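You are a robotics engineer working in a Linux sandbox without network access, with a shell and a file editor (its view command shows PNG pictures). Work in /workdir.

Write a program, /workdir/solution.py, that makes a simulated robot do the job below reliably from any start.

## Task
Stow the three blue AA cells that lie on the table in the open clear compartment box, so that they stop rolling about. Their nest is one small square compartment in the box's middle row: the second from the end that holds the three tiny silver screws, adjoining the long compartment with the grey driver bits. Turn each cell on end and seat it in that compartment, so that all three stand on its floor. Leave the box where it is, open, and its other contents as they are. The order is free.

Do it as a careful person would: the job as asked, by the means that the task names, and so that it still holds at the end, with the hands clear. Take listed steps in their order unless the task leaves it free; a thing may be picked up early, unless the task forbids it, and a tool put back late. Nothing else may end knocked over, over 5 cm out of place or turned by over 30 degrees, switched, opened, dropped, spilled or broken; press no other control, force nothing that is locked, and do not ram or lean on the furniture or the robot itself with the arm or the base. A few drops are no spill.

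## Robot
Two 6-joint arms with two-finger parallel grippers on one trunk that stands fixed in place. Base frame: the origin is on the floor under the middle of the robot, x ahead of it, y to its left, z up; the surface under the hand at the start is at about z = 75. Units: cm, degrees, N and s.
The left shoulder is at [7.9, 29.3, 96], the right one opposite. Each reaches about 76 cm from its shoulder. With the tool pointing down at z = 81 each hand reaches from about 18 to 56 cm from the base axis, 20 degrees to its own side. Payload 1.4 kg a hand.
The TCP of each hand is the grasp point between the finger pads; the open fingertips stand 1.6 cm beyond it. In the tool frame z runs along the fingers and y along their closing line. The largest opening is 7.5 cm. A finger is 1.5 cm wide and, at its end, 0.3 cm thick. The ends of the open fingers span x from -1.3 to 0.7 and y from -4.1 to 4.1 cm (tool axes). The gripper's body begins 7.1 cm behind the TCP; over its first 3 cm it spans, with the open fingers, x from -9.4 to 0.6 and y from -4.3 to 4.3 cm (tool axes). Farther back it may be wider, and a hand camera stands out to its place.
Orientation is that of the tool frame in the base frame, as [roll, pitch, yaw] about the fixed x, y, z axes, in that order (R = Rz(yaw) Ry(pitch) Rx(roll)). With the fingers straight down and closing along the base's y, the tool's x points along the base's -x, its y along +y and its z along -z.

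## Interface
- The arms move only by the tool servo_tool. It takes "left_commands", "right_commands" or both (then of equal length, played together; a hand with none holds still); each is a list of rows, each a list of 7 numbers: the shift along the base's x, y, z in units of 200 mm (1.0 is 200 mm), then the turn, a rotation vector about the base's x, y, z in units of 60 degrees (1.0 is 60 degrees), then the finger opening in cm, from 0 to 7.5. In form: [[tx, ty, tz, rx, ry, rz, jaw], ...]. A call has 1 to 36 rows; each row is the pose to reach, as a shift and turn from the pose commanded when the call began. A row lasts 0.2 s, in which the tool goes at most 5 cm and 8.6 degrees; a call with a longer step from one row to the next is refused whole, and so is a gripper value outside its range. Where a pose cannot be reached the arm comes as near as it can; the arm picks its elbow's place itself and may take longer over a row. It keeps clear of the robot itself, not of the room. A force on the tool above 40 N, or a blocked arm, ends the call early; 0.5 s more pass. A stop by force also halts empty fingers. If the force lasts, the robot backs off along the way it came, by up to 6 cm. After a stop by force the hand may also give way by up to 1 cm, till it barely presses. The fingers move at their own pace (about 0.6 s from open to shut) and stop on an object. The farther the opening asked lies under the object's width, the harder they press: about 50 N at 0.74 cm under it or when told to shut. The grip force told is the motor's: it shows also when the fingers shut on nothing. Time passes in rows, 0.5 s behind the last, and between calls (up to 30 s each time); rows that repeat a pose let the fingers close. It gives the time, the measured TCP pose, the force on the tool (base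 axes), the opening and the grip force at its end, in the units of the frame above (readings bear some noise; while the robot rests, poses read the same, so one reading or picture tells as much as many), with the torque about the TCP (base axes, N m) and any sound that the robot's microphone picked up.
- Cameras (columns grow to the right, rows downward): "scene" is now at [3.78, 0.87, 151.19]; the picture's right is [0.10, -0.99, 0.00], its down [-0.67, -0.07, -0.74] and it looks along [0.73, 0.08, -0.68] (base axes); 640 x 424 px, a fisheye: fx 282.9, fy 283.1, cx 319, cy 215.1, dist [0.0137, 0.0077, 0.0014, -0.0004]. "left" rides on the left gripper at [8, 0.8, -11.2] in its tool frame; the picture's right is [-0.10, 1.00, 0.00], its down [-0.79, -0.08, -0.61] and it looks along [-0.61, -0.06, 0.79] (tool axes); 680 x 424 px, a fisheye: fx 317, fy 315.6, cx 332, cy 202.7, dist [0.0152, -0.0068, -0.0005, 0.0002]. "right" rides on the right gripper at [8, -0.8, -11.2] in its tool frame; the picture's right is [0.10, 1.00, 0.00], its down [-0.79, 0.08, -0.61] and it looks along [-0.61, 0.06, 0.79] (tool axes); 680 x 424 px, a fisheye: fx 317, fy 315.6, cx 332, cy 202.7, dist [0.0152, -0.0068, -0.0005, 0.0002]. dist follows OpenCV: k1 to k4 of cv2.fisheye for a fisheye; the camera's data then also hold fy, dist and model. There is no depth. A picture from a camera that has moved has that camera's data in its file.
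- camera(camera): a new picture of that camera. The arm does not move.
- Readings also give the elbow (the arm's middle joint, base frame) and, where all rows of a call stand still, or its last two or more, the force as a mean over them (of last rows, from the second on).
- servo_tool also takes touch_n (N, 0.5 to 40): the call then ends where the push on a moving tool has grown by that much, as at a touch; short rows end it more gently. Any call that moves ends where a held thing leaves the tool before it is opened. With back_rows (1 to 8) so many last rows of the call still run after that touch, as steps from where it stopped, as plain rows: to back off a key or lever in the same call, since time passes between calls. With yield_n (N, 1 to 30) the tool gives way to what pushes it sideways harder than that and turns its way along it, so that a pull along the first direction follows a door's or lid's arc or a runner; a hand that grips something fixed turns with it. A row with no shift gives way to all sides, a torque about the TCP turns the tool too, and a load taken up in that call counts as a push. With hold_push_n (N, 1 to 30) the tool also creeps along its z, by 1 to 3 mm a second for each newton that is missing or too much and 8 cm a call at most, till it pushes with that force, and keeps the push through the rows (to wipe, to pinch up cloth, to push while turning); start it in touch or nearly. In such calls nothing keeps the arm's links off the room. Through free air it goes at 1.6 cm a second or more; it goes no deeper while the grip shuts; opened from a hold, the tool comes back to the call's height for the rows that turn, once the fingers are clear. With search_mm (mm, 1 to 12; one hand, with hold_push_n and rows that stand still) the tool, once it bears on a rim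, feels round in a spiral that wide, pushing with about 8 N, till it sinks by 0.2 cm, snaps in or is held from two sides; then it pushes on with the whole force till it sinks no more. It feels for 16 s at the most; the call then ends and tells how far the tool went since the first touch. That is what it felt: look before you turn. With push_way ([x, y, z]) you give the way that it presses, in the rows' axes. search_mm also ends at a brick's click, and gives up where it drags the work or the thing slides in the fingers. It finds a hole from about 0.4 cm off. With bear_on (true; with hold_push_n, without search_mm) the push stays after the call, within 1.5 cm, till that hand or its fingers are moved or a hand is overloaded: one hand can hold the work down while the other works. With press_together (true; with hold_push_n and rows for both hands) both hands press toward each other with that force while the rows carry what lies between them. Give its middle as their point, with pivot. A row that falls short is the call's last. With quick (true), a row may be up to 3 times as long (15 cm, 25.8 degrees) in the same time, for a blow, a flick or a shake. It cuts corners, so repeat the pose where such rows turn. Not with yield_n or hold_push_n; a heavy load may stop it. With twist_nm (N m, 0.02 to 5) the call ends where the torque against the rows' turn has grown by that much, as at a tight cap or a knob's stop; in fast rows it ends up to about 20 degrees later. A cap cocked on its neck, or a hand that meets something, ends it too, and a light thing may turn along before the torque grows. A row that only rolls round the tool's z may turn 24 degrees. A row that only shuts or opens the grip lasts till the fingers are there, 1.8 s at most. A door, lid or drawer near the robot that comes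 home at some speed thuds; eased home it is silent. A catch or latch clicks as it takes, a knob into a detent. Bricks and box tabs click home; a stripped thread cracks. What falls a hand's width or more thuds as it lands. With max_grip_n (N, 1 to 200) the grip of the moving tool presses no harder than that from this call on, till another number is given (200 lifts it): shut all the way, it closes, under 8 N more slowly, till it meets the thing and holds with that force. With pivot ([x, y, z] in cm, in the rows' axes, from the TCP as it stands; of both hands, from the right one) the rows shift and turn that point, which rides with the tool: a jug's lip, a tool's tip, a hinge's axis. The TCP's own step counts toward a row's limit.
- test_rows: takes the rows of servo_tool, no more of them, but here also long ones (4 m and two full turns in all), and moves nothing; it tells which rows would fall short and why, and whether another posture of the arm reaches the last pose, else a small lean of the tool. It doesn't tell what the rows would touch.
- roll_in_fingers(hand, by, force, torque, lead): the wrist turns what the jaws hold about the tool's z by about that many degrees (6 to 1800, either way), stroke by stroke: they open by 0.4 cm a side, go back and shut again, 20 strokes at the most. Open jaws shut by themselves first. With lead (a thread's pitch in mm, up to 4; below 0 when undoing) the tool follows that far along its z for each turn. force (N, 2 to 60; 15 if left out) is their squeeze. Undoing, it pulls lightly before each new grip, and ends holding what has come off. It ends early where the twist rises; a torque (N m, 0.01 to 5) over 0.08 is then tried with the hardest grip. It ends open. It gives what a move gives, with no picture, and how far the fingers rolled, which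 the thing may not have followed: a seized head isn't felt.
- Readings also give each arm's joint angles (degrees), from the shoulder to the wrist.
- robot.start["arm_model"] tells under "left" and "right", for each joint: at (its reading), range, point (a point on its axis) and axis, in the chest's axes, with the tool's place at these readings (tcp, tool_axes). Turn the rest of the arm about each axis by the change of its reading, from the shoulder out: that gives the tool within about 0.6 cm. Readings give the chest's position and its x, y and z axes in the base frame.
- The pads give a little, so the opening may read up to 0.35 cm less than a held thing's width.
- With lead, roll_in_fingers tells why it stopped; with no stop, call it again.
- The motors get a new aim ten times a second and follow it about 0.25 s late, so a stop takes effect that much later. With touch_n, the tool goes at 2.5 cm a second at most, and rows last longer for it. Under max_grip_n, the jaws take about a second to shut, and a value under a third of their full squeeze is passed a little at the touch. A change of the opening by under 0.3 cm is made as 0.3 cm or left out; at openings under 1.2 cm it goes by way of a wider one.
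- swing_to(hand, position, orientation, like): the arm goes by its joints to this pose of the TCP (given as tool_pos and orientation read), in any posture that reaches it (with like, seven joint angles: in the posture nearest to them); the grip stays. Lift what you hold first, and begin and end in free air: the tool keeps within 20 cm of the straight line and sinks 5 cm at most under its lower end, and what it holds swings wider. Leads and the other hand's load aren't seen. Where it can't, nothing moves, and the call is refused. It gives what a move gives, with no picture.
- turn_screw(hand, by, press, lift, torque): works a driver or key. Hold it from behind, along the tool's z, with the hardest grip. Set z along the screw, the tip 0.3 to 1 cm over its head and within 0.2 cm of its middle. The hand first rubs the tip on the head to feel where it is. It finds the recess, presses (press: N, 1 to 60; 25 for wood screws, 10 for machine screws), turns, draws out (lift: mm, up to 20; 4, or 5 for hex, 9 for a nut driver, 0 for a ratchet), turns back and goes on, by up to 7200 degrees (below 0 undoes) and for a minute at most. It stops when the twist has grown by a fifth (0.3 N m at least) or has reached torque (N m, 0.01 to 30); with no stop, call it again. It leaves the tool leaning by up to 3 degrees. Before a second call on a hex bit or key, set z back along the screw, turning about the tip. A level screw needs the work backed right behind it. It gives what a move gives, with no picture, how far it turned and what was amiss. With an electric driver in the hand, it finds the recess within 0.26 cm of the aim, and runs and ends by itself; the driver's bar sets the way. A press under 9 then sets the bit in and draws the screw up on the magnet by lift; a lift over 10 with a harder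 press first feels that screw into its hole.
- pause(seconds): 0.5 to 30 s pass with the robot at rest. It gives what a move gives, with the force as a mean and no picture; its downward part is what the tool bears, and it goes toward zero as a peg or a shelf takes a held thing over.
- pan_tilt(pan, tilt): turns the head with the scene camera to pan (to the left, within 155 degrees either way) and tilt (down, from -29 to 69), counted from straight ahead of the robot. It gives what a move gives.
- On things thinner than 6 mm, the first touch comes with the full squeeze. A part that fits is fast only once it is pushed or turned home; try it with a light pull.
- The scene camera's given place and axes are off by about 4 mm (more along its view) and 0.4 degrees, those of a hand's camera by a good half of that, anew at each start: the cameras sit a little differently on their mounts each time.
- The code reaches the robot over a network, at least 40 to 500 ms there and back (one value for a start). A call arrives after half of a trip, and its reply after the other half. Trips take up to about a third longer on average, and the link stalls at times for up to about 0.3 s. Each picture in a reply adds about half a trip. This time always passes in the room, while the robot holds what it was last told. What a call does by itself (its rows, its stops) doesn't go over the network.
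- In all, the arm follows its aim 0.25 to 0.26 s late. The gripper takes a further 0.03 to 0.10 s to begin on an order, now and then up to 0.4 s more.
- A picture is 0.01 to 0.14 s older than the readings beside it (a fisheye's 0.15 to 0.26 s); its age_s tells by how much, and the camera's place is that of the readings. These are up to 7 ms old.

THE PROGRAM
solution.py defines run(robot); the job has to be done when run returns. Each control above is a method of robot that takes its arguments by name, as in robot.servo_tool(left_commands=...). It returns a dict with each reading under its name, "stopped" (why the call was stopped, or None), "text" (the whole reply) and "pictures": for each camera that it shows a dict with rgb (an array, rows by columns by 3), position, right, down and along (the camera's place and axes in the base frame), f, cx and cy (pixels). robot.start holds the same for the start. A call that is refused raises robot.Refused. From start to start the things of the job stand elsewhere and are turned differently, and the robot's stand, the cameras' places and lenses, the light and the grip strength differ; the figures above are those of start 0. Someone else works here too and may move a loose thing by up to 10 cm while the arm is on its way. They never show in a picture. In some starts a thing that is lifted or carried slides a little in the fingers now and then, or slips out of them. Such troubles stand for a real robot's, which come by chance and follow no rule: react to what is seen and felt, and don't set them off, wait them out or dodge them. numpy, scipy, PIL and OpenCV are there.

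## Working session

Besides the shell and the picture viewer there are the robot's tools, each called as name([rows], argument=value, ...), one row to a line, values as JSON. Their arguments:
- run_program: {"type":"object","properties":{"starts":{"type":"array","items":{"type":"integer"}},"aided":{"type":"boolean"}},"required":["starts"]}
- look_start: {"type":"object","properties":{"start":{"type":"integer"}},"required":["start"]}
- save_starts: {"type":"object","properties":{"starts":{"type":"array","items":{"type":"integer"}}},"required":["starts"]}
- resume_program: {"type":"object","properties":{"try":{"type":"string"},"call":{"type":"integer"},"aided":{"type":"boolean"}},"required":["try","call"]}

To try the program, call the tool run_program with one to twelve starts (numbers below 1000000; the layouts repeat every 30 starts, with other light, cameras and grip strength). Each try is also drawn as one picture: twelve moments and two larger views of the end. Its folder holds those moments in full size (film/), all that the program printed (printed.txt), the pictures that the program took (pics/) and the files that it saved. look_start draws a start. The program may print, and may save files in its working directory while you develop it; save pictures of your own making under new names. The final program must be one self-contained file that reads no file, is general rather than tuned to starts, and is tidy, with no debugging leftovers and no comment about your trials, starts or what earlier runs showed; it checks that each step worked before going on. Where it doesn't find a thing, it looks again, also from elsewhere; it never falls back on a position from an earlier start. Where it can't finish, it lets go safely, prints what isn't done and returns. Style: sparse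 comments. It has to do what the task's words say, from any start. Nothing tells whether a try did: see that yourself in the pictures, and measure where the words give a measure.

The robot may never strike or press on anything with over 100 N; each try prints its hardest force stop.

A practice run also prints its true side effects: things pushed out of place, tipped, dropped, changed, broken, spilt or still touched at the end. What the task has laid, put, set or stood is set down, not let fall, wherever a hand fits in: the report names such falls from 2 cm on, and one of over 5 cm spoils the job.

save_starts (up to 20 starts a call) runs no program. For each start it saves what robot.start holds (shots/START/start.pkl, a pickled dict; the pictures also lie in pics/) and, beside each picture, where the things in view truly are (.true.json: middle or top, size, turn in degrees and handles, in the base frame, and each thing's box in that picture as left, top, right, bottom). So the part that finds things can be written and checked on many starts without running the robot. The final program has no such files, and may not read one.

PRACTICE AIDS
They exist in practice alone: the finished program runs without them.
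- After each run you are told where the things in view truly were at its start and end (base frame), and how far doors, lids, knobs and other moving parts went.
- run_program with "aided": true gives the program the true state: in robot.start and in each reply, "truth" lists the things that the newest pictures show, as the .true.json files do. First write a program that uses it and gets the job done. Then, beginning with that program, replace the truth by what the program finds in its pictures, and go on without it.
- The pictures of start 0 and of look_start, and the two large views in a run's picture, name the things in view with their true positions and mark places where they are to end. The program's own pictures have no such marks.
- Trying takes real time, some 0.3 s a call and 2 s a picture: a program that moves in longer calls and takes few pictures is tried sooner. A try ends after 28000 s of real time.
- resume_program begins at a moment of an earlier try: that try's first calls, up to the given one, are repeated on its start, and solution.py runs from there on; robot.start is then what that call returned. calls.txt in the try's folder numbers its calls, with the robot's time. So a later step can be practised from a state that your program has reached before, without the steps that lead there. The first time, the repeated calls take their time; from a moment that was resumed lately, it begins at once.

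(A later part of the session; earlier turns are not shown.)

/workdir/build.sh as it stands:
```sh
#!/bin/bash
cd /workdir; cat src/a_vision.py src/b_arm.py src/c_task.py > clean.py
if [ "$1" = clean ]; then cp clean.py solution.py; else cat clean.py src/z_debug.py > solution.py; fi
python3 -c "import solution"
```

```bash
cd /workdir && sed -n 1,330p src/c_task.py
```

```text
SLANT = 43
# Where the cells are to stand in the nest, and the hand's yaw for each.
SLOTS = (((-1.05, -1.0), 0), ((1.0, -1.0), 0), ((0.0, 0.9), 90))
# Free places on the table, in the box's frame.
LAY_SITES = [(-4, -23), (-4, -30), (3, -26)] + [(-12.9, y) for y in (4, 8, 0, 12, -4, 16, -8)]
STAND_SITES = [(0, -19.5), (-6, -20), (-6, -27), (-11, -23), (1, -28), (-8, -34)]
# Ways to pinch a lying cell, the plainest first: opening, twist, skew, tilt, station.
GRASPS = sorted([*product((3.6, 2.8), (0, 180), (0, 14, -14), (0, 10, 20, 30, 42), (0, 1.2, -1.2)),
                 *product([6.8], (90, -90), [0], (0, 15, 30, 42), [0])],
                key=lambda g: 2 * abs(g[0] - 3.6) + abs(g[2]) / 4 + g[3] / 10 + 2 * abs(g[4]))
SEARCH_SITES = [(-3, -22), (-14, -8), (-14, 8), (-3, 22), (-8, -36), (9, -28), (-8, 36), (9, 28)]
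CALIBRATION_VIEWS = ((0, 10), (50, 0), (-50, 0), (-30, 40), (80, -25), (35, 40), (-80, -30), (0, -15))


def hand_spheres(opening, side):
    """Centres and radii that cover the hand; the first ten are the fingers' ends."""
    w = opening / 2
    fingers = [(0.2, 0.15, 1.2, 0.4), (0.3, 0.25, 0, 0.4), (-1.2, 0.25, 0, 0.4), (0.4, 0.4, -1.2, 0.4), (-2.6, 0.4, -1.2, 0.4),
               (0.2, 0.7, -2.6, 0.5), (-3.8, 0.7, -2.6, 0.5), (0, 1, -4, 0.6), (-2.5, 1, -4, 0.6), (-5, 1, -4, 0.6)]
    pairs = [(x, w + y, z, r) for x, y, z, r in fingers]
    pairs += [(0, max(w + 2.3, 3.8), -7, 0.8), (-4.5, max(w + 2.3, 3.8), -7.5, 0.8), (-9, 3.9, -7.4, 0.5)]
    return np.array([(x, s * y, z, r) for x, y, z, r in pairs for s in (1, -1)] +
                    [(8.5, 0.8 * side, -11.9, 2.5), (4, 0, -12, 2), (-4.4, 0, -14, 4), (-4.4, 0, -19, 4.5)])


def finger_points(opening):
    """Points on both faces of the fingers' last 3 cm."""
    return np.array([(x, side * (opening / 2 + face * (0.6 - 0.18 * z)), z)
                     for z, back in ((1.6, 0.5), (1.3, -0.4), (1, -1.3), (0.5, -1.7), (0, -2.1), (-0.6, -2.5), (-1.2, -3))
                     for x in np.arange(0.6, back - 0.01, -0.31) for face in (0, 1) for side in (1, -1)])


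def attitude(R):
    """Yaw and tilt of hand axes."""
    yaw = bearing(R[:, 1]) - 90
    return yaw, np.degrees(np.arctan2(R[:, 2] @ heading(yaw), -R[2, 2]))


def lying_grasp(cell, twist, tilt, station=0.0):
    """Hand pose that pinches a lying cell this far from its middle, the fingertips almost on the table."""
    yaw = bearing(-cell.a) + twist
    R, back = tool(yaw, tilt), 0.35 + tilt / 80 if abs(twist) == 90 else 0.8 * (1 - tilt / 45)
    return level(cell.p + station * cell.a - back * heading(yaw), TABLE + 0.15) - R @ TIP, R


def slant_grasp(cell):
    return lying_grasp(cell, 0, SLANT, 0.8)


def top_grasp(cell, yaw, tilt):
    R = tool(yaw, tilt)
    return cell.p + (HALF - 1.05) * UP - 0.35 * heading(yaw) - R @ TIP, R


def stray_grasps(cell):
    """Hand poses that pinch a cell in any attitude near its upper end, with the length that the fingers cover."""
    up, stations = cell.a * np.sign(cell.a[2]), np.arange(-2.45, 2.5, 0.1)
    yaws = range(0, 360, 15) if cell.lean < 8 else (bearing(up), bearing(-up))
    for yaw, tilt, station, x in product(yaws, (0, 10, 20, 30, 40), np.arange(-0.4, 1.9, 0.2), (0.4, -0.2, -0.8)):
        R = tool(yaw, tilt)
        p = cell.p + station * up - R @ [x, 0, 1.35 + 0.32 * x]
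        xs, _, zs = ((cell.p + np.outer(stations, up) - p) @ R).T
        overlap = 0.1 * np.count_nonzero((xs < 0.6) & (zs < 1.41 + 0.32 * xs) & (xs > 0.77 * zs - 2.07))
        if 0.55 < overlap < 2.5:
            yield p, R, overlap


def in_hand(cell, p, R):
    """The cell in the axes of the hand at p, R, once the jaws have centred it."""
    a = cell.a @ R
    return Cell((cell.p - p) @ R * [1, 0, 1], a * ([0, 1, 0] if abs(a[1]) > 0.8 else [1, 0, 1]))


def hand_over(held, spot, bottom, yaw, tilt):
    """Hand pose that holds the cell over a spot with its lowest point at the given height."""
    R = tool(yaw, tilt)
    return level(spot, bottom + reach_down(R @ held.a)) - R @ held.p, R


def upright_tilt(held):
    return np.degrees(np.arctan(held.a[0] / held.a[2]))


def refit_held(view, p, R, gripped):
    """The cell in the hand at p, R; since it was gripped it may have slid, or swung about the pads."""
    station = -1.4 * np.sign(gripped.a[2])

    def build(x):
        a = rot([0, x[3], 0]) @ gripped.a
        return Cell(p + R @ (gripped.p + station * gripped.a + (x[2] - station) * a + [x[0], x[1], 0]), R @ a)

    cell = fit_cell(view, build, [0.02, 0.08, 0.3, 3])
    return Cell((cell.p - p) @ R * [1, 0.5, 1], cell.a @ R, cell.misfit)


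class Job:
    def __init__(self, robot):
        self.robot, self.left, self.right = robot, Arm(robot, 'left'), Arm(robot, 'right')
        self.box, self.box_sure, self.parked, self.surveys = None, False, set(), 0
        self.loose, self.seated, self.strays, self.setbacks = [], [], [], []
        self.to_find, self.target = 0, np.zeros(3)

    # Keeping clear

    def clear(self, arm, p, R, opening, skip=None, margin=0.0):
        spheres = hand_spheres(opening, arm.side)
        at, r = spheres[:, :3] @ R.T + p, spheres[:, 3] + margin
        x, y, _ = self.box.local(at).T
        floor = np.where(x > 12, TABLE + 3, TABLE + 0.8)
        floor[:10] = TABLE - 1
        floor[self.box.gap(at) < r + 0.35] = RIM + 0.5
        # Stay high by the robot's chest and beyond the working area.
        floor[(at[:, 0] - r < 17) | ((x > 5) & (y + r > 39))] = 91
        others = [cell for cell in self.loose + self.seated + self.strays if cell is not skip]
        return (at[:, 2] - r > floor).all() and all((cell.distance(at) > r + RADIUS + 0.3).all() for cell in others)

    def feasible(self, arm, p, R, opening, skip=None):
        """Joint angles for a pose that is free and can be reached from above, or None."""
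        if self.clear(arm, p, R, opening, skip) and self.clear(arm, p + 4 * UP, R, opening, skip):
            q = arm.solve(p, R, margin=6)
            if q is not None and arm.solve(p + 4 * UP, R, q, margin=5) is not None:
                return q
        return None

    def travel(self, arm, p, R, opening):
        """Bring an empty hand to a pose by way of free air."""
        self.park(self.left if arm is self.right else self.right)
        goal, (p0, R0) = arm.solve(p, R, margin=0), arm.pose()
        if goal is None:
            raise Trouble(f'the {arm.name} arm cannot reach {np.round(p, 1)}')
        for height in (0, 82, 86, 90, 95):
            ends = []
            for q, at, axes in ((arm.q, p0, R0), (goal, p, R)):
                lift, inwards = max(0, height - at[2]), unit(level(arm.shoulder - at, 0))
                lines = (arm.line(at + lift * (UP + k * inwards), axes, start=q) for k in (0, 0.4, 1))
                ends.append([q] + (next(filter(None, lines), []) if lift else []))
            middle = arm.sweep(ends[0][-1], ends[1][-1])
            if all(self.clear(arm, *arm.pose(q), WIDE, margin=1.0) and arm.pose(q)[0][2] > TABLE + 4 for q in middle):
                break
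        self.parked.discard(arm)
        arm.jaw = opening
        path = [arm.q] + ends[0][1:] + middle + ends[1][::-1][1:]
        arm.follow(path[1:-1] + [0.4 * path[-2] + 0.6 * goal, 0.1 * path[-2] + 0.9 * goal, goal], rest=1)

    def park(self, arm):
        if arm not in self.parked:
            p = arm.pose()[0]
            if p[2] < 88:
                arm.rise(89 - p[2], 2.5)
            q = arm.solve(np.array([27, 42 * arm.side, 97.0]), tool(0, 0))
            arm.jaw = WIDE
            arm.follow(arm.sweep(arm.q, q))
            arm.swing(q)
            self.parked.add(arm)

    def carry_path(self, arm, held, start, spot, yaw, tilt, skip):
        """Joint poses that take a held cell low round the box to a spot, or None."""
        p0, R0 = arm.pose(start)
        source, (yaw0, tilt0) = p0 + R0 @ held.p, attitude(R0)
        twists = [wrap(y - bearing(at - arm.shoulder)) for y, at in ((yaw0, source), (yaw, spot))]
        corners = self.box.world([(-12.9, 17, 0), (-12.9, -17, 0)])
        room = min(3.3, self.box.gap(source), self.box.gap(spot)) - 0.2
        for via in ([], [0], [1], [0, 1], [1, 0]):
            route = np.array([source, *corners[via], spot])[:, :2]
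            marks = np.r_[0, np.cumsum(np.linalg.norm(np.diff(route, axis=0), axis=1) + 1e-3)]

            def along(t):
                return np.array([np.interp(t * marks[-1], marks, c) for c in route.T] + [0])

            if all(self.box.gap(along(t)) > room for t in np.linspace(0, 1, 40)):
                break
        count = int(marks[-1] / 2 + (abs(twists[1] - twists[0]) + abs(tilt - tilt0)) / 6) + 2
        # The wrist can only lean back once it has arrived and turned sideways.
        arrival, tilts = (0.7, (tilt0, 20, 20, tilt)) if tilt < 0 else (1, [tilt] * 4)
        for bottom in (TABLE + (2.5 if tilt < 0 else 2.0), TABLE + 4.6):
            for going, turning in (((0, 1), (0, 1)), ((0, 0.6), (0.5, 1)), ((0.5, 1), (0, 0.6))):
                q, path = start, []
                for t in np.linspace(0, 1, count):
                    at = along(np.interp(t / arrival, going, (0, 1)))
                    facing = bearing(at - arm.shoulder) + np.interp(t / arrival, turning, twists)
                    p, R = hand_over(held, at, bottom, facing, np.interp(t, (0, 0.25, 0.65, 1), tilts))
                    new = arm.solve(p, R, q, margin=1) if self.clear(arm, p, R, 1.5, skip) else None
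                    if new is None:
                        break
                    q, path = new, path + (arm.sweep(q, new) if path else arm.line(p, R, 0.6, q) or [new])
                else:
                    return path
        return None

    # Looking

    def survey(self):
        """Find the box and the loose cells with the head camera, turning it differently each time."""
        self.park(self.left)
        self.park(self.right)
        pan, tilt = ((0, 60), (0, 52), (15, 56), (-15, 56))[self.surveys % 4]
        self.surveys += 1
        self.robot.pan_tilt(pan=pan, tilt=tilt)
        self.robot.pause(seconds=0.5)
        view = View(self.robot.camera(camera='scene')['pictures']['scene'])
        box, score = find_box(view)
        if score < 0.45:
            raise Trouble('the box was not found')
        if not self.box_sure or apart(box.p, self.box.p) > 2 or abs(box.yaw - self.box.yaw) > 6:
            self.seated = [Cell(box.world(self.box.local(cell.p))) for cell in self.seated]
            self.box, self.box_sure, self.left.fixes, self.right.fixes = box, True, [], []
        standing, self.loose = [cell for cell in self.loose if cell.lean < 45], []
        for speck in blue_specks(view):
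            patch = view.ground(speck, TABLE + RADIUS) + self.box.p - box.p
            spot = patch.mean(0)
            lying = Cell(spot, heading(bearing(np.linalg.svd(patch - spot)[2][0])))
            cell = next((cell for cell in standing if apart(cell.p, spot) < 3), lying)
            if self.on_table(cell.p):
                self.loose.append(Cell(cell.p, cell.a, misfit=None))
        self.loose.sort(key=lambda cell: (sum(apart(cell.p, spot) < 4 for spot in self.setbacks), cell.lean > 45,
                                          apart(cell.p, self.box.world([-12, -20, 0]))))

    def on_table(self, spot):
        x, y, _ = self.box.local(spot)
        return self.box.gap(spot) > 0 and abs(y) < 50 and -20 < x < (9 if abs(y) < 13.5 else 24)

    def search(self):
        """Go round the box with the hand cameras until a cell shows."""
        for x, y in SEARCH_SITES:
            self.loose = [Cell(self.box.world([x, y, TABLE + RADIUS]), heading(0), misfit=None)]
            with suppress(Trouble):
                return self.inspect(self.loose[0])
        self.loose, self.to_find = [], 3
        raise Trouble('no further cell was found on the table')

    def ready(self, arm):
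        """Unless it is done, look at the box from several postures and fit the arm's errors."""
        if arm.fixes:
            return
        views = []
        for twist, tilt in CALIBRATION_VIEWS[:8 if arm is self.right else 5]:
            target = self.box.world([-2, 4 * arm.side, RIM])
            outwards = unit(level(target - arm.shoulder, 0))
            R = tool(bearing(outwards) + twist * arm.side, tilt)
            for back in range(0, 22, 3):
                p = target - back * outwards - R @ (arm.mount + 24 * np.array([-0.36, 0, 0.93]))
                if arm.solve(p, R, margin=6) is not None and self.clear(arm, p, R, WIDE, margin=2.5):
                    self.travel(arm, p, R, WIDE)
                    views.append(arm.look())
                    arm.note_fingertips(views[-1])
                    break
        for cm, degrees in ((1.0, 3), (0.3, 0.6)):
            arm.fixes = [fix for fix in (arm.sight(view, self.box, cm, degrees) for view in views) if fix[4] > 0.5]
            arm.calibrate()
        arm.fixes = [fix for fix in arm.fixes if np.linalg.norm(fix[1] - arm.camera_pose(fix[0])[0]) < 0.6]
        if len(arm.fixes) < max(3, 0.6 * len(views)):
            arm.fixes, arm.error, self.box_sure = [], ERROR_MEAN.copy(), False
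            raise Trouble(f'the {arm.name} camera does not make out the box')

    def look(self, arm, on_box=False):
        """A hand picture whose pose is set right against the box wherever that shows well."""
        view = arm.look()
        fix = arm.sight(view, self.box, 0.3, 0.5)
        if fix[4] > (0.6 if on_box else 0.68) and np.linalg.norm(fix[1] - view.p) < 1.2 and np.linalg.norm(turn(fix[2] @ view.R.T)) < 2:
            arm.fixes.append(fix)
            arm.calibrate(trust_last=True)
            view.p, view.R = arm.camera_pose(view.q)
        elif on_box:
            self.box_sure = False
            raise Trouble('the box is not where it was')
        return view

    def observe(self, arm, cell):
        """Update a loose cell from a hand picture. Returns how far off it was."""
        view = self.look(arm)
        others = [other for other in self.loose + self.seated if other is not cell]
        spots = [(view.ground(blob, TABLE + 1).mean(0), blob) for blob in blue_blobs(view, np.linalg.norm(view.p - cell.p))]
        for spot, blob in sorted(spots, key=lambda s: apart(s[0], cell.p)):
            if apart(spot, cell.p) > 14 or any(apart(spot, other.p) < min(3, apart(spot, cell.p)) for other in others):
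                continue
            fits = read_cell(view, blob)
            agree = [(fit.lean < 45) == (cell.lean < 45) and apart(fit.p, cell.p) < 1.4 for fit in fits]
            costs = [fit.misfit - 0.1 * same for fit, same in zip(fits, agree)]
            found = fits[np.argmin(costs)]
            if found.misfit < 0.4 and self.on_table(found.p):
                break
        else:
            self.loose.remove(cell)
            raise Trouble('the cell is not where it was')
        off = apart(found.p, cell.p) + 6 * np.linalg.norm(np.cross(found.a, cell.a))
        if found.lean < 45:
            found.evidence = float(agree[1])
        elif cell.misfit is not None and off < 3.5:
            evidence = found.evidence + np.sign(found.a @ cell.a) * cell.evidence
            if evidence < 0:
                found.p, found.a = found.p + sum(BLUE) * found.a, -found.a
            found.evidence = abs(evidence)
        elif costs[1] - costs[0] < 0.08:
            found.evidence = 0.0
        off += 10 * (found.a @ cell.a < 0)
        cell.p, cell.a, cell.misfit, cell.evidence, cell.seen_by = found.p, found.a, found.misfit, found.evidence, arm
        cell.doubted = cell.doubted and off < 0.7
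        return off

    def viewpoint(self, arm, cell, twist):
        """A hand pose that shows the cell from obliquely above, or None."""
        yaw = bearing(cell.p - arm.shoulder) + twist
        for tilt in (10, 5, 20, 30, 40):
            R = tool(yaw, tilt)
            p = cell.p - R @ arm.mount - 22 * tool(yaw, max(30, tilt + 12))[:, 2]
            if arm.solve(p, R, margin=4) is not None and self.clear(arm, p, R, WIDE, margin=0.5):
                return p, R
        return None

    def inspect(self, cell, arm=None):
        """Look at a cell, if need be from several sides, until it is clear how it lies or stands."""
        if arm is None:
            arm = self.right if apart(cell.p, self.right.shoulder) < 52 or self.box.local(cell.p)[1] < 0 else self.left
        self.ready(arm)
        for twist in (0, 45, -45):
            pose, expected = self.viewpoint(arm, cell, twist), cell.p
            if pose:
                self.travel(arm, *pose, WIDE)
                self.observe(arm, cell)
                if apart(expected, cell.p) < 4 and cell.evidence > 0.9:
                    return
        if cell.seen_by is not arm:
            raise Trouble('a cell is out of reach')

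    # Handling

    def take(self, arm, cell, grasp, opening=3.6):
        """Grip a cell in the pose that grasp gives. Returns it in the hand's axes, or None if it has moved."""
```

```bash
cd /workdir && sed -n 330,622p src/c_task.py
```

```text
        """Grip a cell in the pose that grasp gives. Returns it in the hand's axes, or None if it has moved."""
        hover = (2.8 if cell.lean < 45 else 3.5) * UP
        for _ in range(3):
            p, R = grasp(cell)
            if np.linalg.norm(arm.pose()[0] - p - hover) > 4 or np.linalg.norm(turn(arm.pose()[1] @ R.T)) > 30:
                self.travel(arm, p + hover, R, opening)
            else:
                arm.jaw = opening
                arm.move(p + hover, R, step=1.0)
            if attitude(R)[1] > 35:
                # So low a view can only confirm; a doubt is settled by a look from above.
                cell.doubted = not (shows(self.look(arm), cell) or cell.doubted)
                off = 10 * cell.doubted
            else:
                off = self.observe(arm, cell)
            if off > 3.5:
                return None
            if off < 1.0:
                break
        p, R = grasp(cell)
        arm.move(p + 0.6 * hover, R, step=0.6, within=0.25, at_most=0.9)
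        arm.move(p, R, step=0.5, within=0.15, at_most=0.65)
        return self.pinch(arm, cell)

    def pinch(self, arm, cell):
        held, opening = in_hand(cell, *arm.pose()), arm.jaw
        arm.grip(0)
        if abs(arm.opening + 0.1 - 2 * (HALF if abs(held.a[1]) > 0.8 else RADIUS)) > 0.35:
            arm.grip(opening)
            raise Trouble('the jaws missed the cell')
        return held

    def set_down(self, arm, cell, held, goals):
        """Carry the held cell to one of the goals on the table and let go of it there."""
        plan = self.plan_carry(arm, cell, held, arm.q, goals)
        if plan is None:
            raise Trouble('there is no way to carry the cell')
        path, (spot, yaw, tilt) = plan
        arm.follow(path)
        if not arm.holding():
            raise Trouble('the cell slipped out')
        arm.touch_down(*hand_over(held, spot, TABLE, yaw, tilt), start=1.7 if tilt < 0 else 0.9)
        p, R = arm.pose()
        arm.grip(max(4.5, arm.opening + 1.9))
        a = R @ held.a
        cell.a = np.sign(a[2]) * UP if abs(a[2]) > 0.7 else heading(bearing(a))
        cell.p, cell.seen_by = level(p + R @ held.p, TABLE + reach_down(cell.a)), None
        arm.rise(4.5)

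    def free_spots(self, sites, cell):
        spots = [self.box.world([x, y, TABLE + RADIUS]) for x, y in sites]
        return [s for s in spots if all(other is cell or apart(other.p, s) > 7 for other in self.loose)]

    def plan_carry(self, arm, cell, held, q, goals):
        """The path from q to the first goal (spot, yaw, tilt) that will do, and that goal; or None."""
        opening = 7 if abs(held.a[1]) > 0.8 else 4.5
        for spot, yaw, tilt in goals if q is not None else []:
            if self.feasible(arm, *hand_over(held, spot, TABLE, yaw, tilt), opening, cell) is not None:
                path = self.carry_path(arm, held, q, spot, yaw, tilt, cell)
                if path:
                    return path, (spot, yaw, tilt)
        return None

    def plan_move(self, arm, cell, grasp, opening, goals):
        q, held = self.feasible(arm, *grasp(cell), opening, cell), in_hand(cell, *grasp(cell))
        return self.plan_carry(arm, cell, held, q, goals) and (arm, grasp, opening, goals)

    def plan_stand(self, cell):
        """Arm, grasp, opening and goals for standing a lying cell on its flat end, or None."""
        goals = list(product(self.free_spots(STAND_SITES, cell), (-90, -105, -75, 90, 105), [SLANT - 90]))
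        return self.plan_move(self.right, cell, slant_grasp, 3.6, goals)

    def plan_relay(self, cell):
        """The like for laying the cell where the right hand can stand it, or else nearer to that."""
        places = list(product(self.free_spots(LAY_SITES, cell), sorted(range(-135, 225, 15), key=lambda yaw: abs(yaw - 45))))
        good = [(spot, yaw) for spot, yaw in places
                if self.feasible(self.right, *slant_grasp(Cell(spot, -heading(yaw))), 5.0, cell) is not None]
        nearer = [(spot, yaw) for spot, yaw in places if apart(spot, cell.p) > 3 and yaw % 45 == 0]
        for targets, (opening, twist, skew, tilt, station), arm in product((good, nearer), GRASPS, (self.right, self.left)):
            grasp = partial(lying_grasp, twist=twist + skew, tilt=tilt, station=station)
            plan = self.plan_move(arm, cell, grasp, opening, [(spot, yaw + twist, tilt) for spot, yaw in targets])
            if plan:
                return plan
        raise Trouble('no hand can take the cell')

    def plan_seat(self):
        """Entry point, final place, yaw and tilt that leave most room for the next cell and the fingers."""
        axis = np.arange(-1.1, 1.11, 0.05)
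        grid = np.stack(np.meshgrid(axis, axis), -1).reshape(-1, 2)
        others = [self.box.local(cell.p)[:2] - NEST for cell in self.seated]
        room = np.min([(NEST_HALF - np.abs(grid)).min(1) - RADIUS] +
                      [np.linalg.norm(grid - other, axis=1) - 2 * RADIUS for other in others], axis=0)
        slot, wish = SLOTS[len(others)]
        options = []
        for yaw, tilt in product(range(-60, 111, 10), (20, 26, 32)):
            fingers, behind = np.full(len(grid), 9.0), 0.3 + np.tan(np.radians(tilt))
            for other in others:
                ahead, aside = (other - grid) @ heading(yaw)[:2], np.abs((other - grid) @ heading(yaw + 90)[:2])
                fingers = np.minimum(fingers, np.hypot(ahead - np.clip(ahead, -behind, 1.65), aside - np.clip(aside, 0.65, 1.45)) - RADIUS)
            value = 10 * np.minimum(np.minimum(room + 0.1, fingers), 0.36) - np.linalg.norm(grid - slot, axis=1)
            best = grid[value.argmax()]
            entry = grid[(np.minimum(room, 0.75) - 0.1 * np.linalg.norm(grid - best, axis=1)).argmax()]
            entry, place = (self.box.world([*(NEST + at), FLOOR + HALF]) for at in (entry, best))
            p, R = top_grasp(Cell(place), yaw + self.box.yaw, tilt)
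            low, high = (self.right.solve(p + z * UP, R, margin=6) for z in (0, 6))
            if low is not None and high is not None:
                merit = value.max() - abs(yaw - wish) / 100 - tilt / 30 - max(0, 66 - high[2]) / 12
                options.append((merit, (entry, place, yaw + self.box.yaw, tilt)))
        if not options:
            raise Trouble('the compartment is out of reach')
        return max(options, key=lambda option: option[0])[1]

    def seat(self, cell):
        arm = self.right
        self.ready(arm)
        entry, place, yaw, tilt = self.plan_seat()
        ways = sorted(range(-120, 121, 10), key=abs)
        way = next((way for way in ways if self.feasible(arm, *top_grasp(cell, way, tilt), 3.6, cell) is not None), None)
        if way is None:
            raise Trouble('the standing cell is out of reach')
        held = gripped = self.take(arm, cell, partial(top_grasp, yaw=way, tilt=tilt))
        if held is None:
            return
        over = FLOOR + 2 * HALF + 0.7 if self.seated else RIM + 0.8

        def pose(spot, bottom):
            return hand_over(held, spot, bottom, yaw, upright_tilt(held))

        def checked(on_box):
            found = refit_held(self.look(arm, on_box), *arm.pose(), gripped)
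            if not arm.holding() or found.misfit > 0.6:
                raise Trouble('the cell has slipped')
            return found

        lift = 5.9 if any(other.lean < 45 for other in self.loose if other is not cell) else 2
        arm.rise(lift, 0.6)
        arm.move(*pose(self.box.world([NEST[0], -BOX_HALF[1] - 3, 0]), max(TABLE + lift, RIM + 0.8)), step=1.0)
        held = checked(False)
        self.to_find = len(self.seated) + 1
        arm.move(*pose(entry - 4 * self.box.R[:, 1], over), step=1.2)
        for _ in range(6):
            arm.move(*pose(entry, over), step=1.0, within=0.15)
            held = checked(True)
            if apart(arm.pose()[0], pose(entry, over)[0]) < 0.22 and arm.creep(*pose(entry, RIM - 1.5)):
                break
        else:
            raise Trouble('the cell does not go into the compartment')
        self.look(arm, on_box=True)
        arm.move(*pose(place, FLOOR + 1.5), step=0.3, within=0.12)
        self.look(arm, on_box=True)
        if arm.touch_down(*pose(place, FLOOR)) > 0.8:
            raise Trouble('the cell does not reach the floor')
        p, R = arm.pose()
        arm.grip(1.9)
        self.loose.remove(cell)
        self.seated.append(Cell(level(p + R @ held.p, FLOOR + HALF), cell.a))
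        arm.rise(2.2, 0.4)
        arm.jaw = WIDE
        arm.rise(3)

    def check_box(self):
        """Look into the box from three sides and sort the cells there into seated ones and strays."""
        arm, nest, views = self.right, self.box.world([*NEST, FLOOR + HALF]), []
        self.ready(arm)
        shift = 15 * (len(self.setbacks) % 3)
        for pose in filter(None, (self.viewpoint(arm, Cell(nest), twist + shift) for twist in (60, 0, -60))):
            self.travel(arm, *pose, WIDE)
            views.append(self.look(arm, on_box=True))
        if len(views) < 2:
            raise Trouble('the compartment is out of sight')
        found = []
        for _ in range(self.to_find):
            cell, score = find_in_box(views, self.box, found, self.seated + self.strays)
            if score < 0.62:
                break
            found.append(cell)
        self.seated = [cell for cell in found if cell.lean < 8 and abs(cell.p[2] - nest[2]) < 0.5
                       and (np.abs(self.box.local(cell.p)[:2] - NEST) < NEST_HALF).all()]
        self.strays = [cell for cell in found if cell not in self.seated]
        self.to_find = len(found) if self.strays else 0

    def plan_retrieval(self):
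        """Arm, cell, hand pose and opening for taking a stray out of the box, or else a seated cell that is in its way."""
        options = []
        for cell, opening in product(self.strays + self.seated, (2.2, 2.8)):
            fingers = np.vstack([finger_points(opening), finger_points(2 * RADIUS)])
            others = [other for other in self.strays + self.seated if other is not cell]
            for p, R, overlap in stray_grasps(cell):
                at = p + fingers @ R.T
                room = min([self.box.room(at, p + R @ TIP).min(), opening / 2 - RADIUS] +
                           [other.distance(at + z * UP).min() - RADIUS for other in others for z in (0, 1.5)])
                merit = min(room, 0.5) + 0.5 * min(overlap, 1.2) - 0.05 * abs((p + R @ TIP)[2] - RIM) - 0.7 * (cell in self.seated)
                options += [(merit - 0.15 * (arm is self.left), arm, cell, p, R, opening)
                            for arm in (self.right, self.left) if room > -0.4]
        for _, arm, cell, p, R, opening in sorted(options, key=lambda option: -option[0]):
            if all(arm.solve(p + z * UP, R, margin=5) is not None for z in (0, 6)):
                return arm, cell, p, R, opening
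        raise Trouble('a cell that has fallen in the box cannot be gripped')

    def retrieve(self):
        """Take a cell out of the box and put it on the table."""
        arm, cell, p, R, opening = self.plan_retrieval()
        self.ready(arm)
        self.travel(arm, p + 4.5 * UP, R, opening)
        for height in (3.3, 2.3):
            self.look(arm)
            arm.move(p + height * UP, R, step=0.5, within=0.15, at_most=0.9)
        if not arm.creep(p, R):
            arm.relax()
        held = self.pinch(arm, cell)
        (self.seated if cell in self.seated else self.strays).remove(cell)
        arm.rise(5.8, 0.5)
        beside, (yaw, tilt) = self.box.world([NEST[0] - 3, -BOX_HALF[1] - 5, 0]), attitude(R)
        arm.move(*hand_over(held, beside, FLOOR + 2 * HALF + 0.7, yaw, tilt), step=1.2)
        tilts = [tilt for tilt in upright_tilt(held) + np.array([90, -90, 0]) if -50 < tilt < 55]
        yaws = sorted(range(-135, 225, 15), key=lambda other: abs(wrap(other - yaw)))
        goals = [(spot, yaw, tilt) for tilt, spot, yaw in product(tilts, self.free_spots(STAND_SITES, cell), yaws)]
        self.set_down(arm, cell, held, goals)
        self.loose.append(cell)
        self.to_find -= 1

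    def advance(self, cell):
        """Bring a cell one step nearer to its nest."""
        if cell.lean < 45 and cell.misfit is not None:
            return self.seat(cell)
        self.inspect(cell)
        if cell.lean > 45 and cell.seen_by is not self.right and self.plan_stand(cell):
            self.inspect(cell, self.right)
        if cell.lean > 45:
            arm, grasp, opening, goals = self.plan_stand(cell) or self.plan_relay(cell)
            self.ready(arm)
            held = self.take(arm, cell, grasp, opening)
            if held:
                self.set_down(arm, cell, held, goals)

    def stow_next(self):
        self.survey()
        if not self.loose:
            self.search()
        cell = self.loose[0]
        self.target = cell.p
        for _ in range(8):
            self.advance(cell)
            if cell not in self.loose:
                return
        raise Trouble('the cell does not get to its nest')

    def put_back(self, arm):
        """Take a held cell back along the way it came."""
        trail = arm.trail[:np.argmin([np.abs(q - arm.q).max() for q in arm.trail]) + 1]
        p, R = arm.pose(trail[0])
        arm.follow([q for q in trail[::-1] if np.linalg.norm(arm.pose(q)[0] - p) > 1.2] or [arm.q])
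        arm.touch_down(p, R)

    def let_go(self):
        for arm in (self.left, self.right):
            steps = [self.put_back] if arm.holding() else []
            steps += [lambda arm: arm.grip(max(arm.jaw, arm.opening + 1)), lambda arm: arm.rise(2.5, 0.5)] if arm.jaw == 0 else []
            for step in steps + [self.park]:
                with suppress(Trouble, self.robot.Refused):
                    step(arm)

    def done(self):
        return len(self.seated) == 3 and not self.to_find

    def work(self):
        for _ in range(40):
            if self.done() or len(self.setbacks) == 12:
                break
            try:
                if self.to_find:
                    if not self.box_sure:
                        self.survey()
                    self.check_box()
                    if self.strays:
                        self.retrieve()
                else:
                    self.stow_next()
            except (Trouble, self.robot.Refused) as trouble:
                print('Setback:', trouble)
                self.setbacks.append(self.target)
                self.let_go()


def run(robot):
    job = Job(robot)
    try:
        job.work()
    finally:
        job.let_go()
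    if not job.done():
        print(f'Not done: {len(job.seated)} of the three cells were set in the compartment'
              + (', and the box could not be checked or cleared.' if job.to_find else '.'))
```

```bash
cd /workdir && ./build.sh && tail -5 solution.py && cp -r src src_v23 && cat sm.py && cat ed.py
```

```text
    t0 = _tm.process_time()
    try: _run(_Rb(robot))
    except Exception: _say(_tb.format_exc()); _print(_tb.format_exc()[-600:])
    _print('seated', len(_L['job'].seated)); _say('end cpu %.0f' % (_tm.process_time() - t0))
    open('dbg.txt', 'w').write('\n'.join(_L['txt']) + '\n'); _pk.dump({k: _L[k] for k in ('log', 'calls')}, open('log.pkl', 'wb'))
# summary of runs: python3 sm.py 017
import glob,sys,re
for d in sorted(glob.glob(f'/workdir/runs/{sys.argv[1]}*'),key=lambda d:int(d.split('start')[1])):
    try: T=open(d+'/dbg.txt').read().split('\n')
    except OSError: print(d,'no dbg');continue
    print(d.split('/')[-1],T[-2])
    for l in T:
        m=re.search(r'obs . off ([\d.]+)',l)
        if 'PRINT' in l or 'REPLY' in l or 'Error' in l or 'NOTE' in l: print('   ',l[:170])
    S=[l for l in T if '] seated' in l]
    if S:
        last=S[-1].split(']')[0]
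        for l in S:
            if l.startswith(last): print('   ',l[:150])
A,B,C,Z='src/a_vision.py','src/b_arm.py','src/c_task.py','src/z_debug.py'
def sub(path, old, new, count=1):
    s=open(path).read(); assert s.count(old)==count,(s.count(old),path,old[:70]); open(path,'w').write(s.replace(old,new))
def between(path, a, b, new):
    s=open(path).read(); i=s.index(a); j=s.index(b,i); open(path,'w').write(s[:i]+new+s[j:])
```

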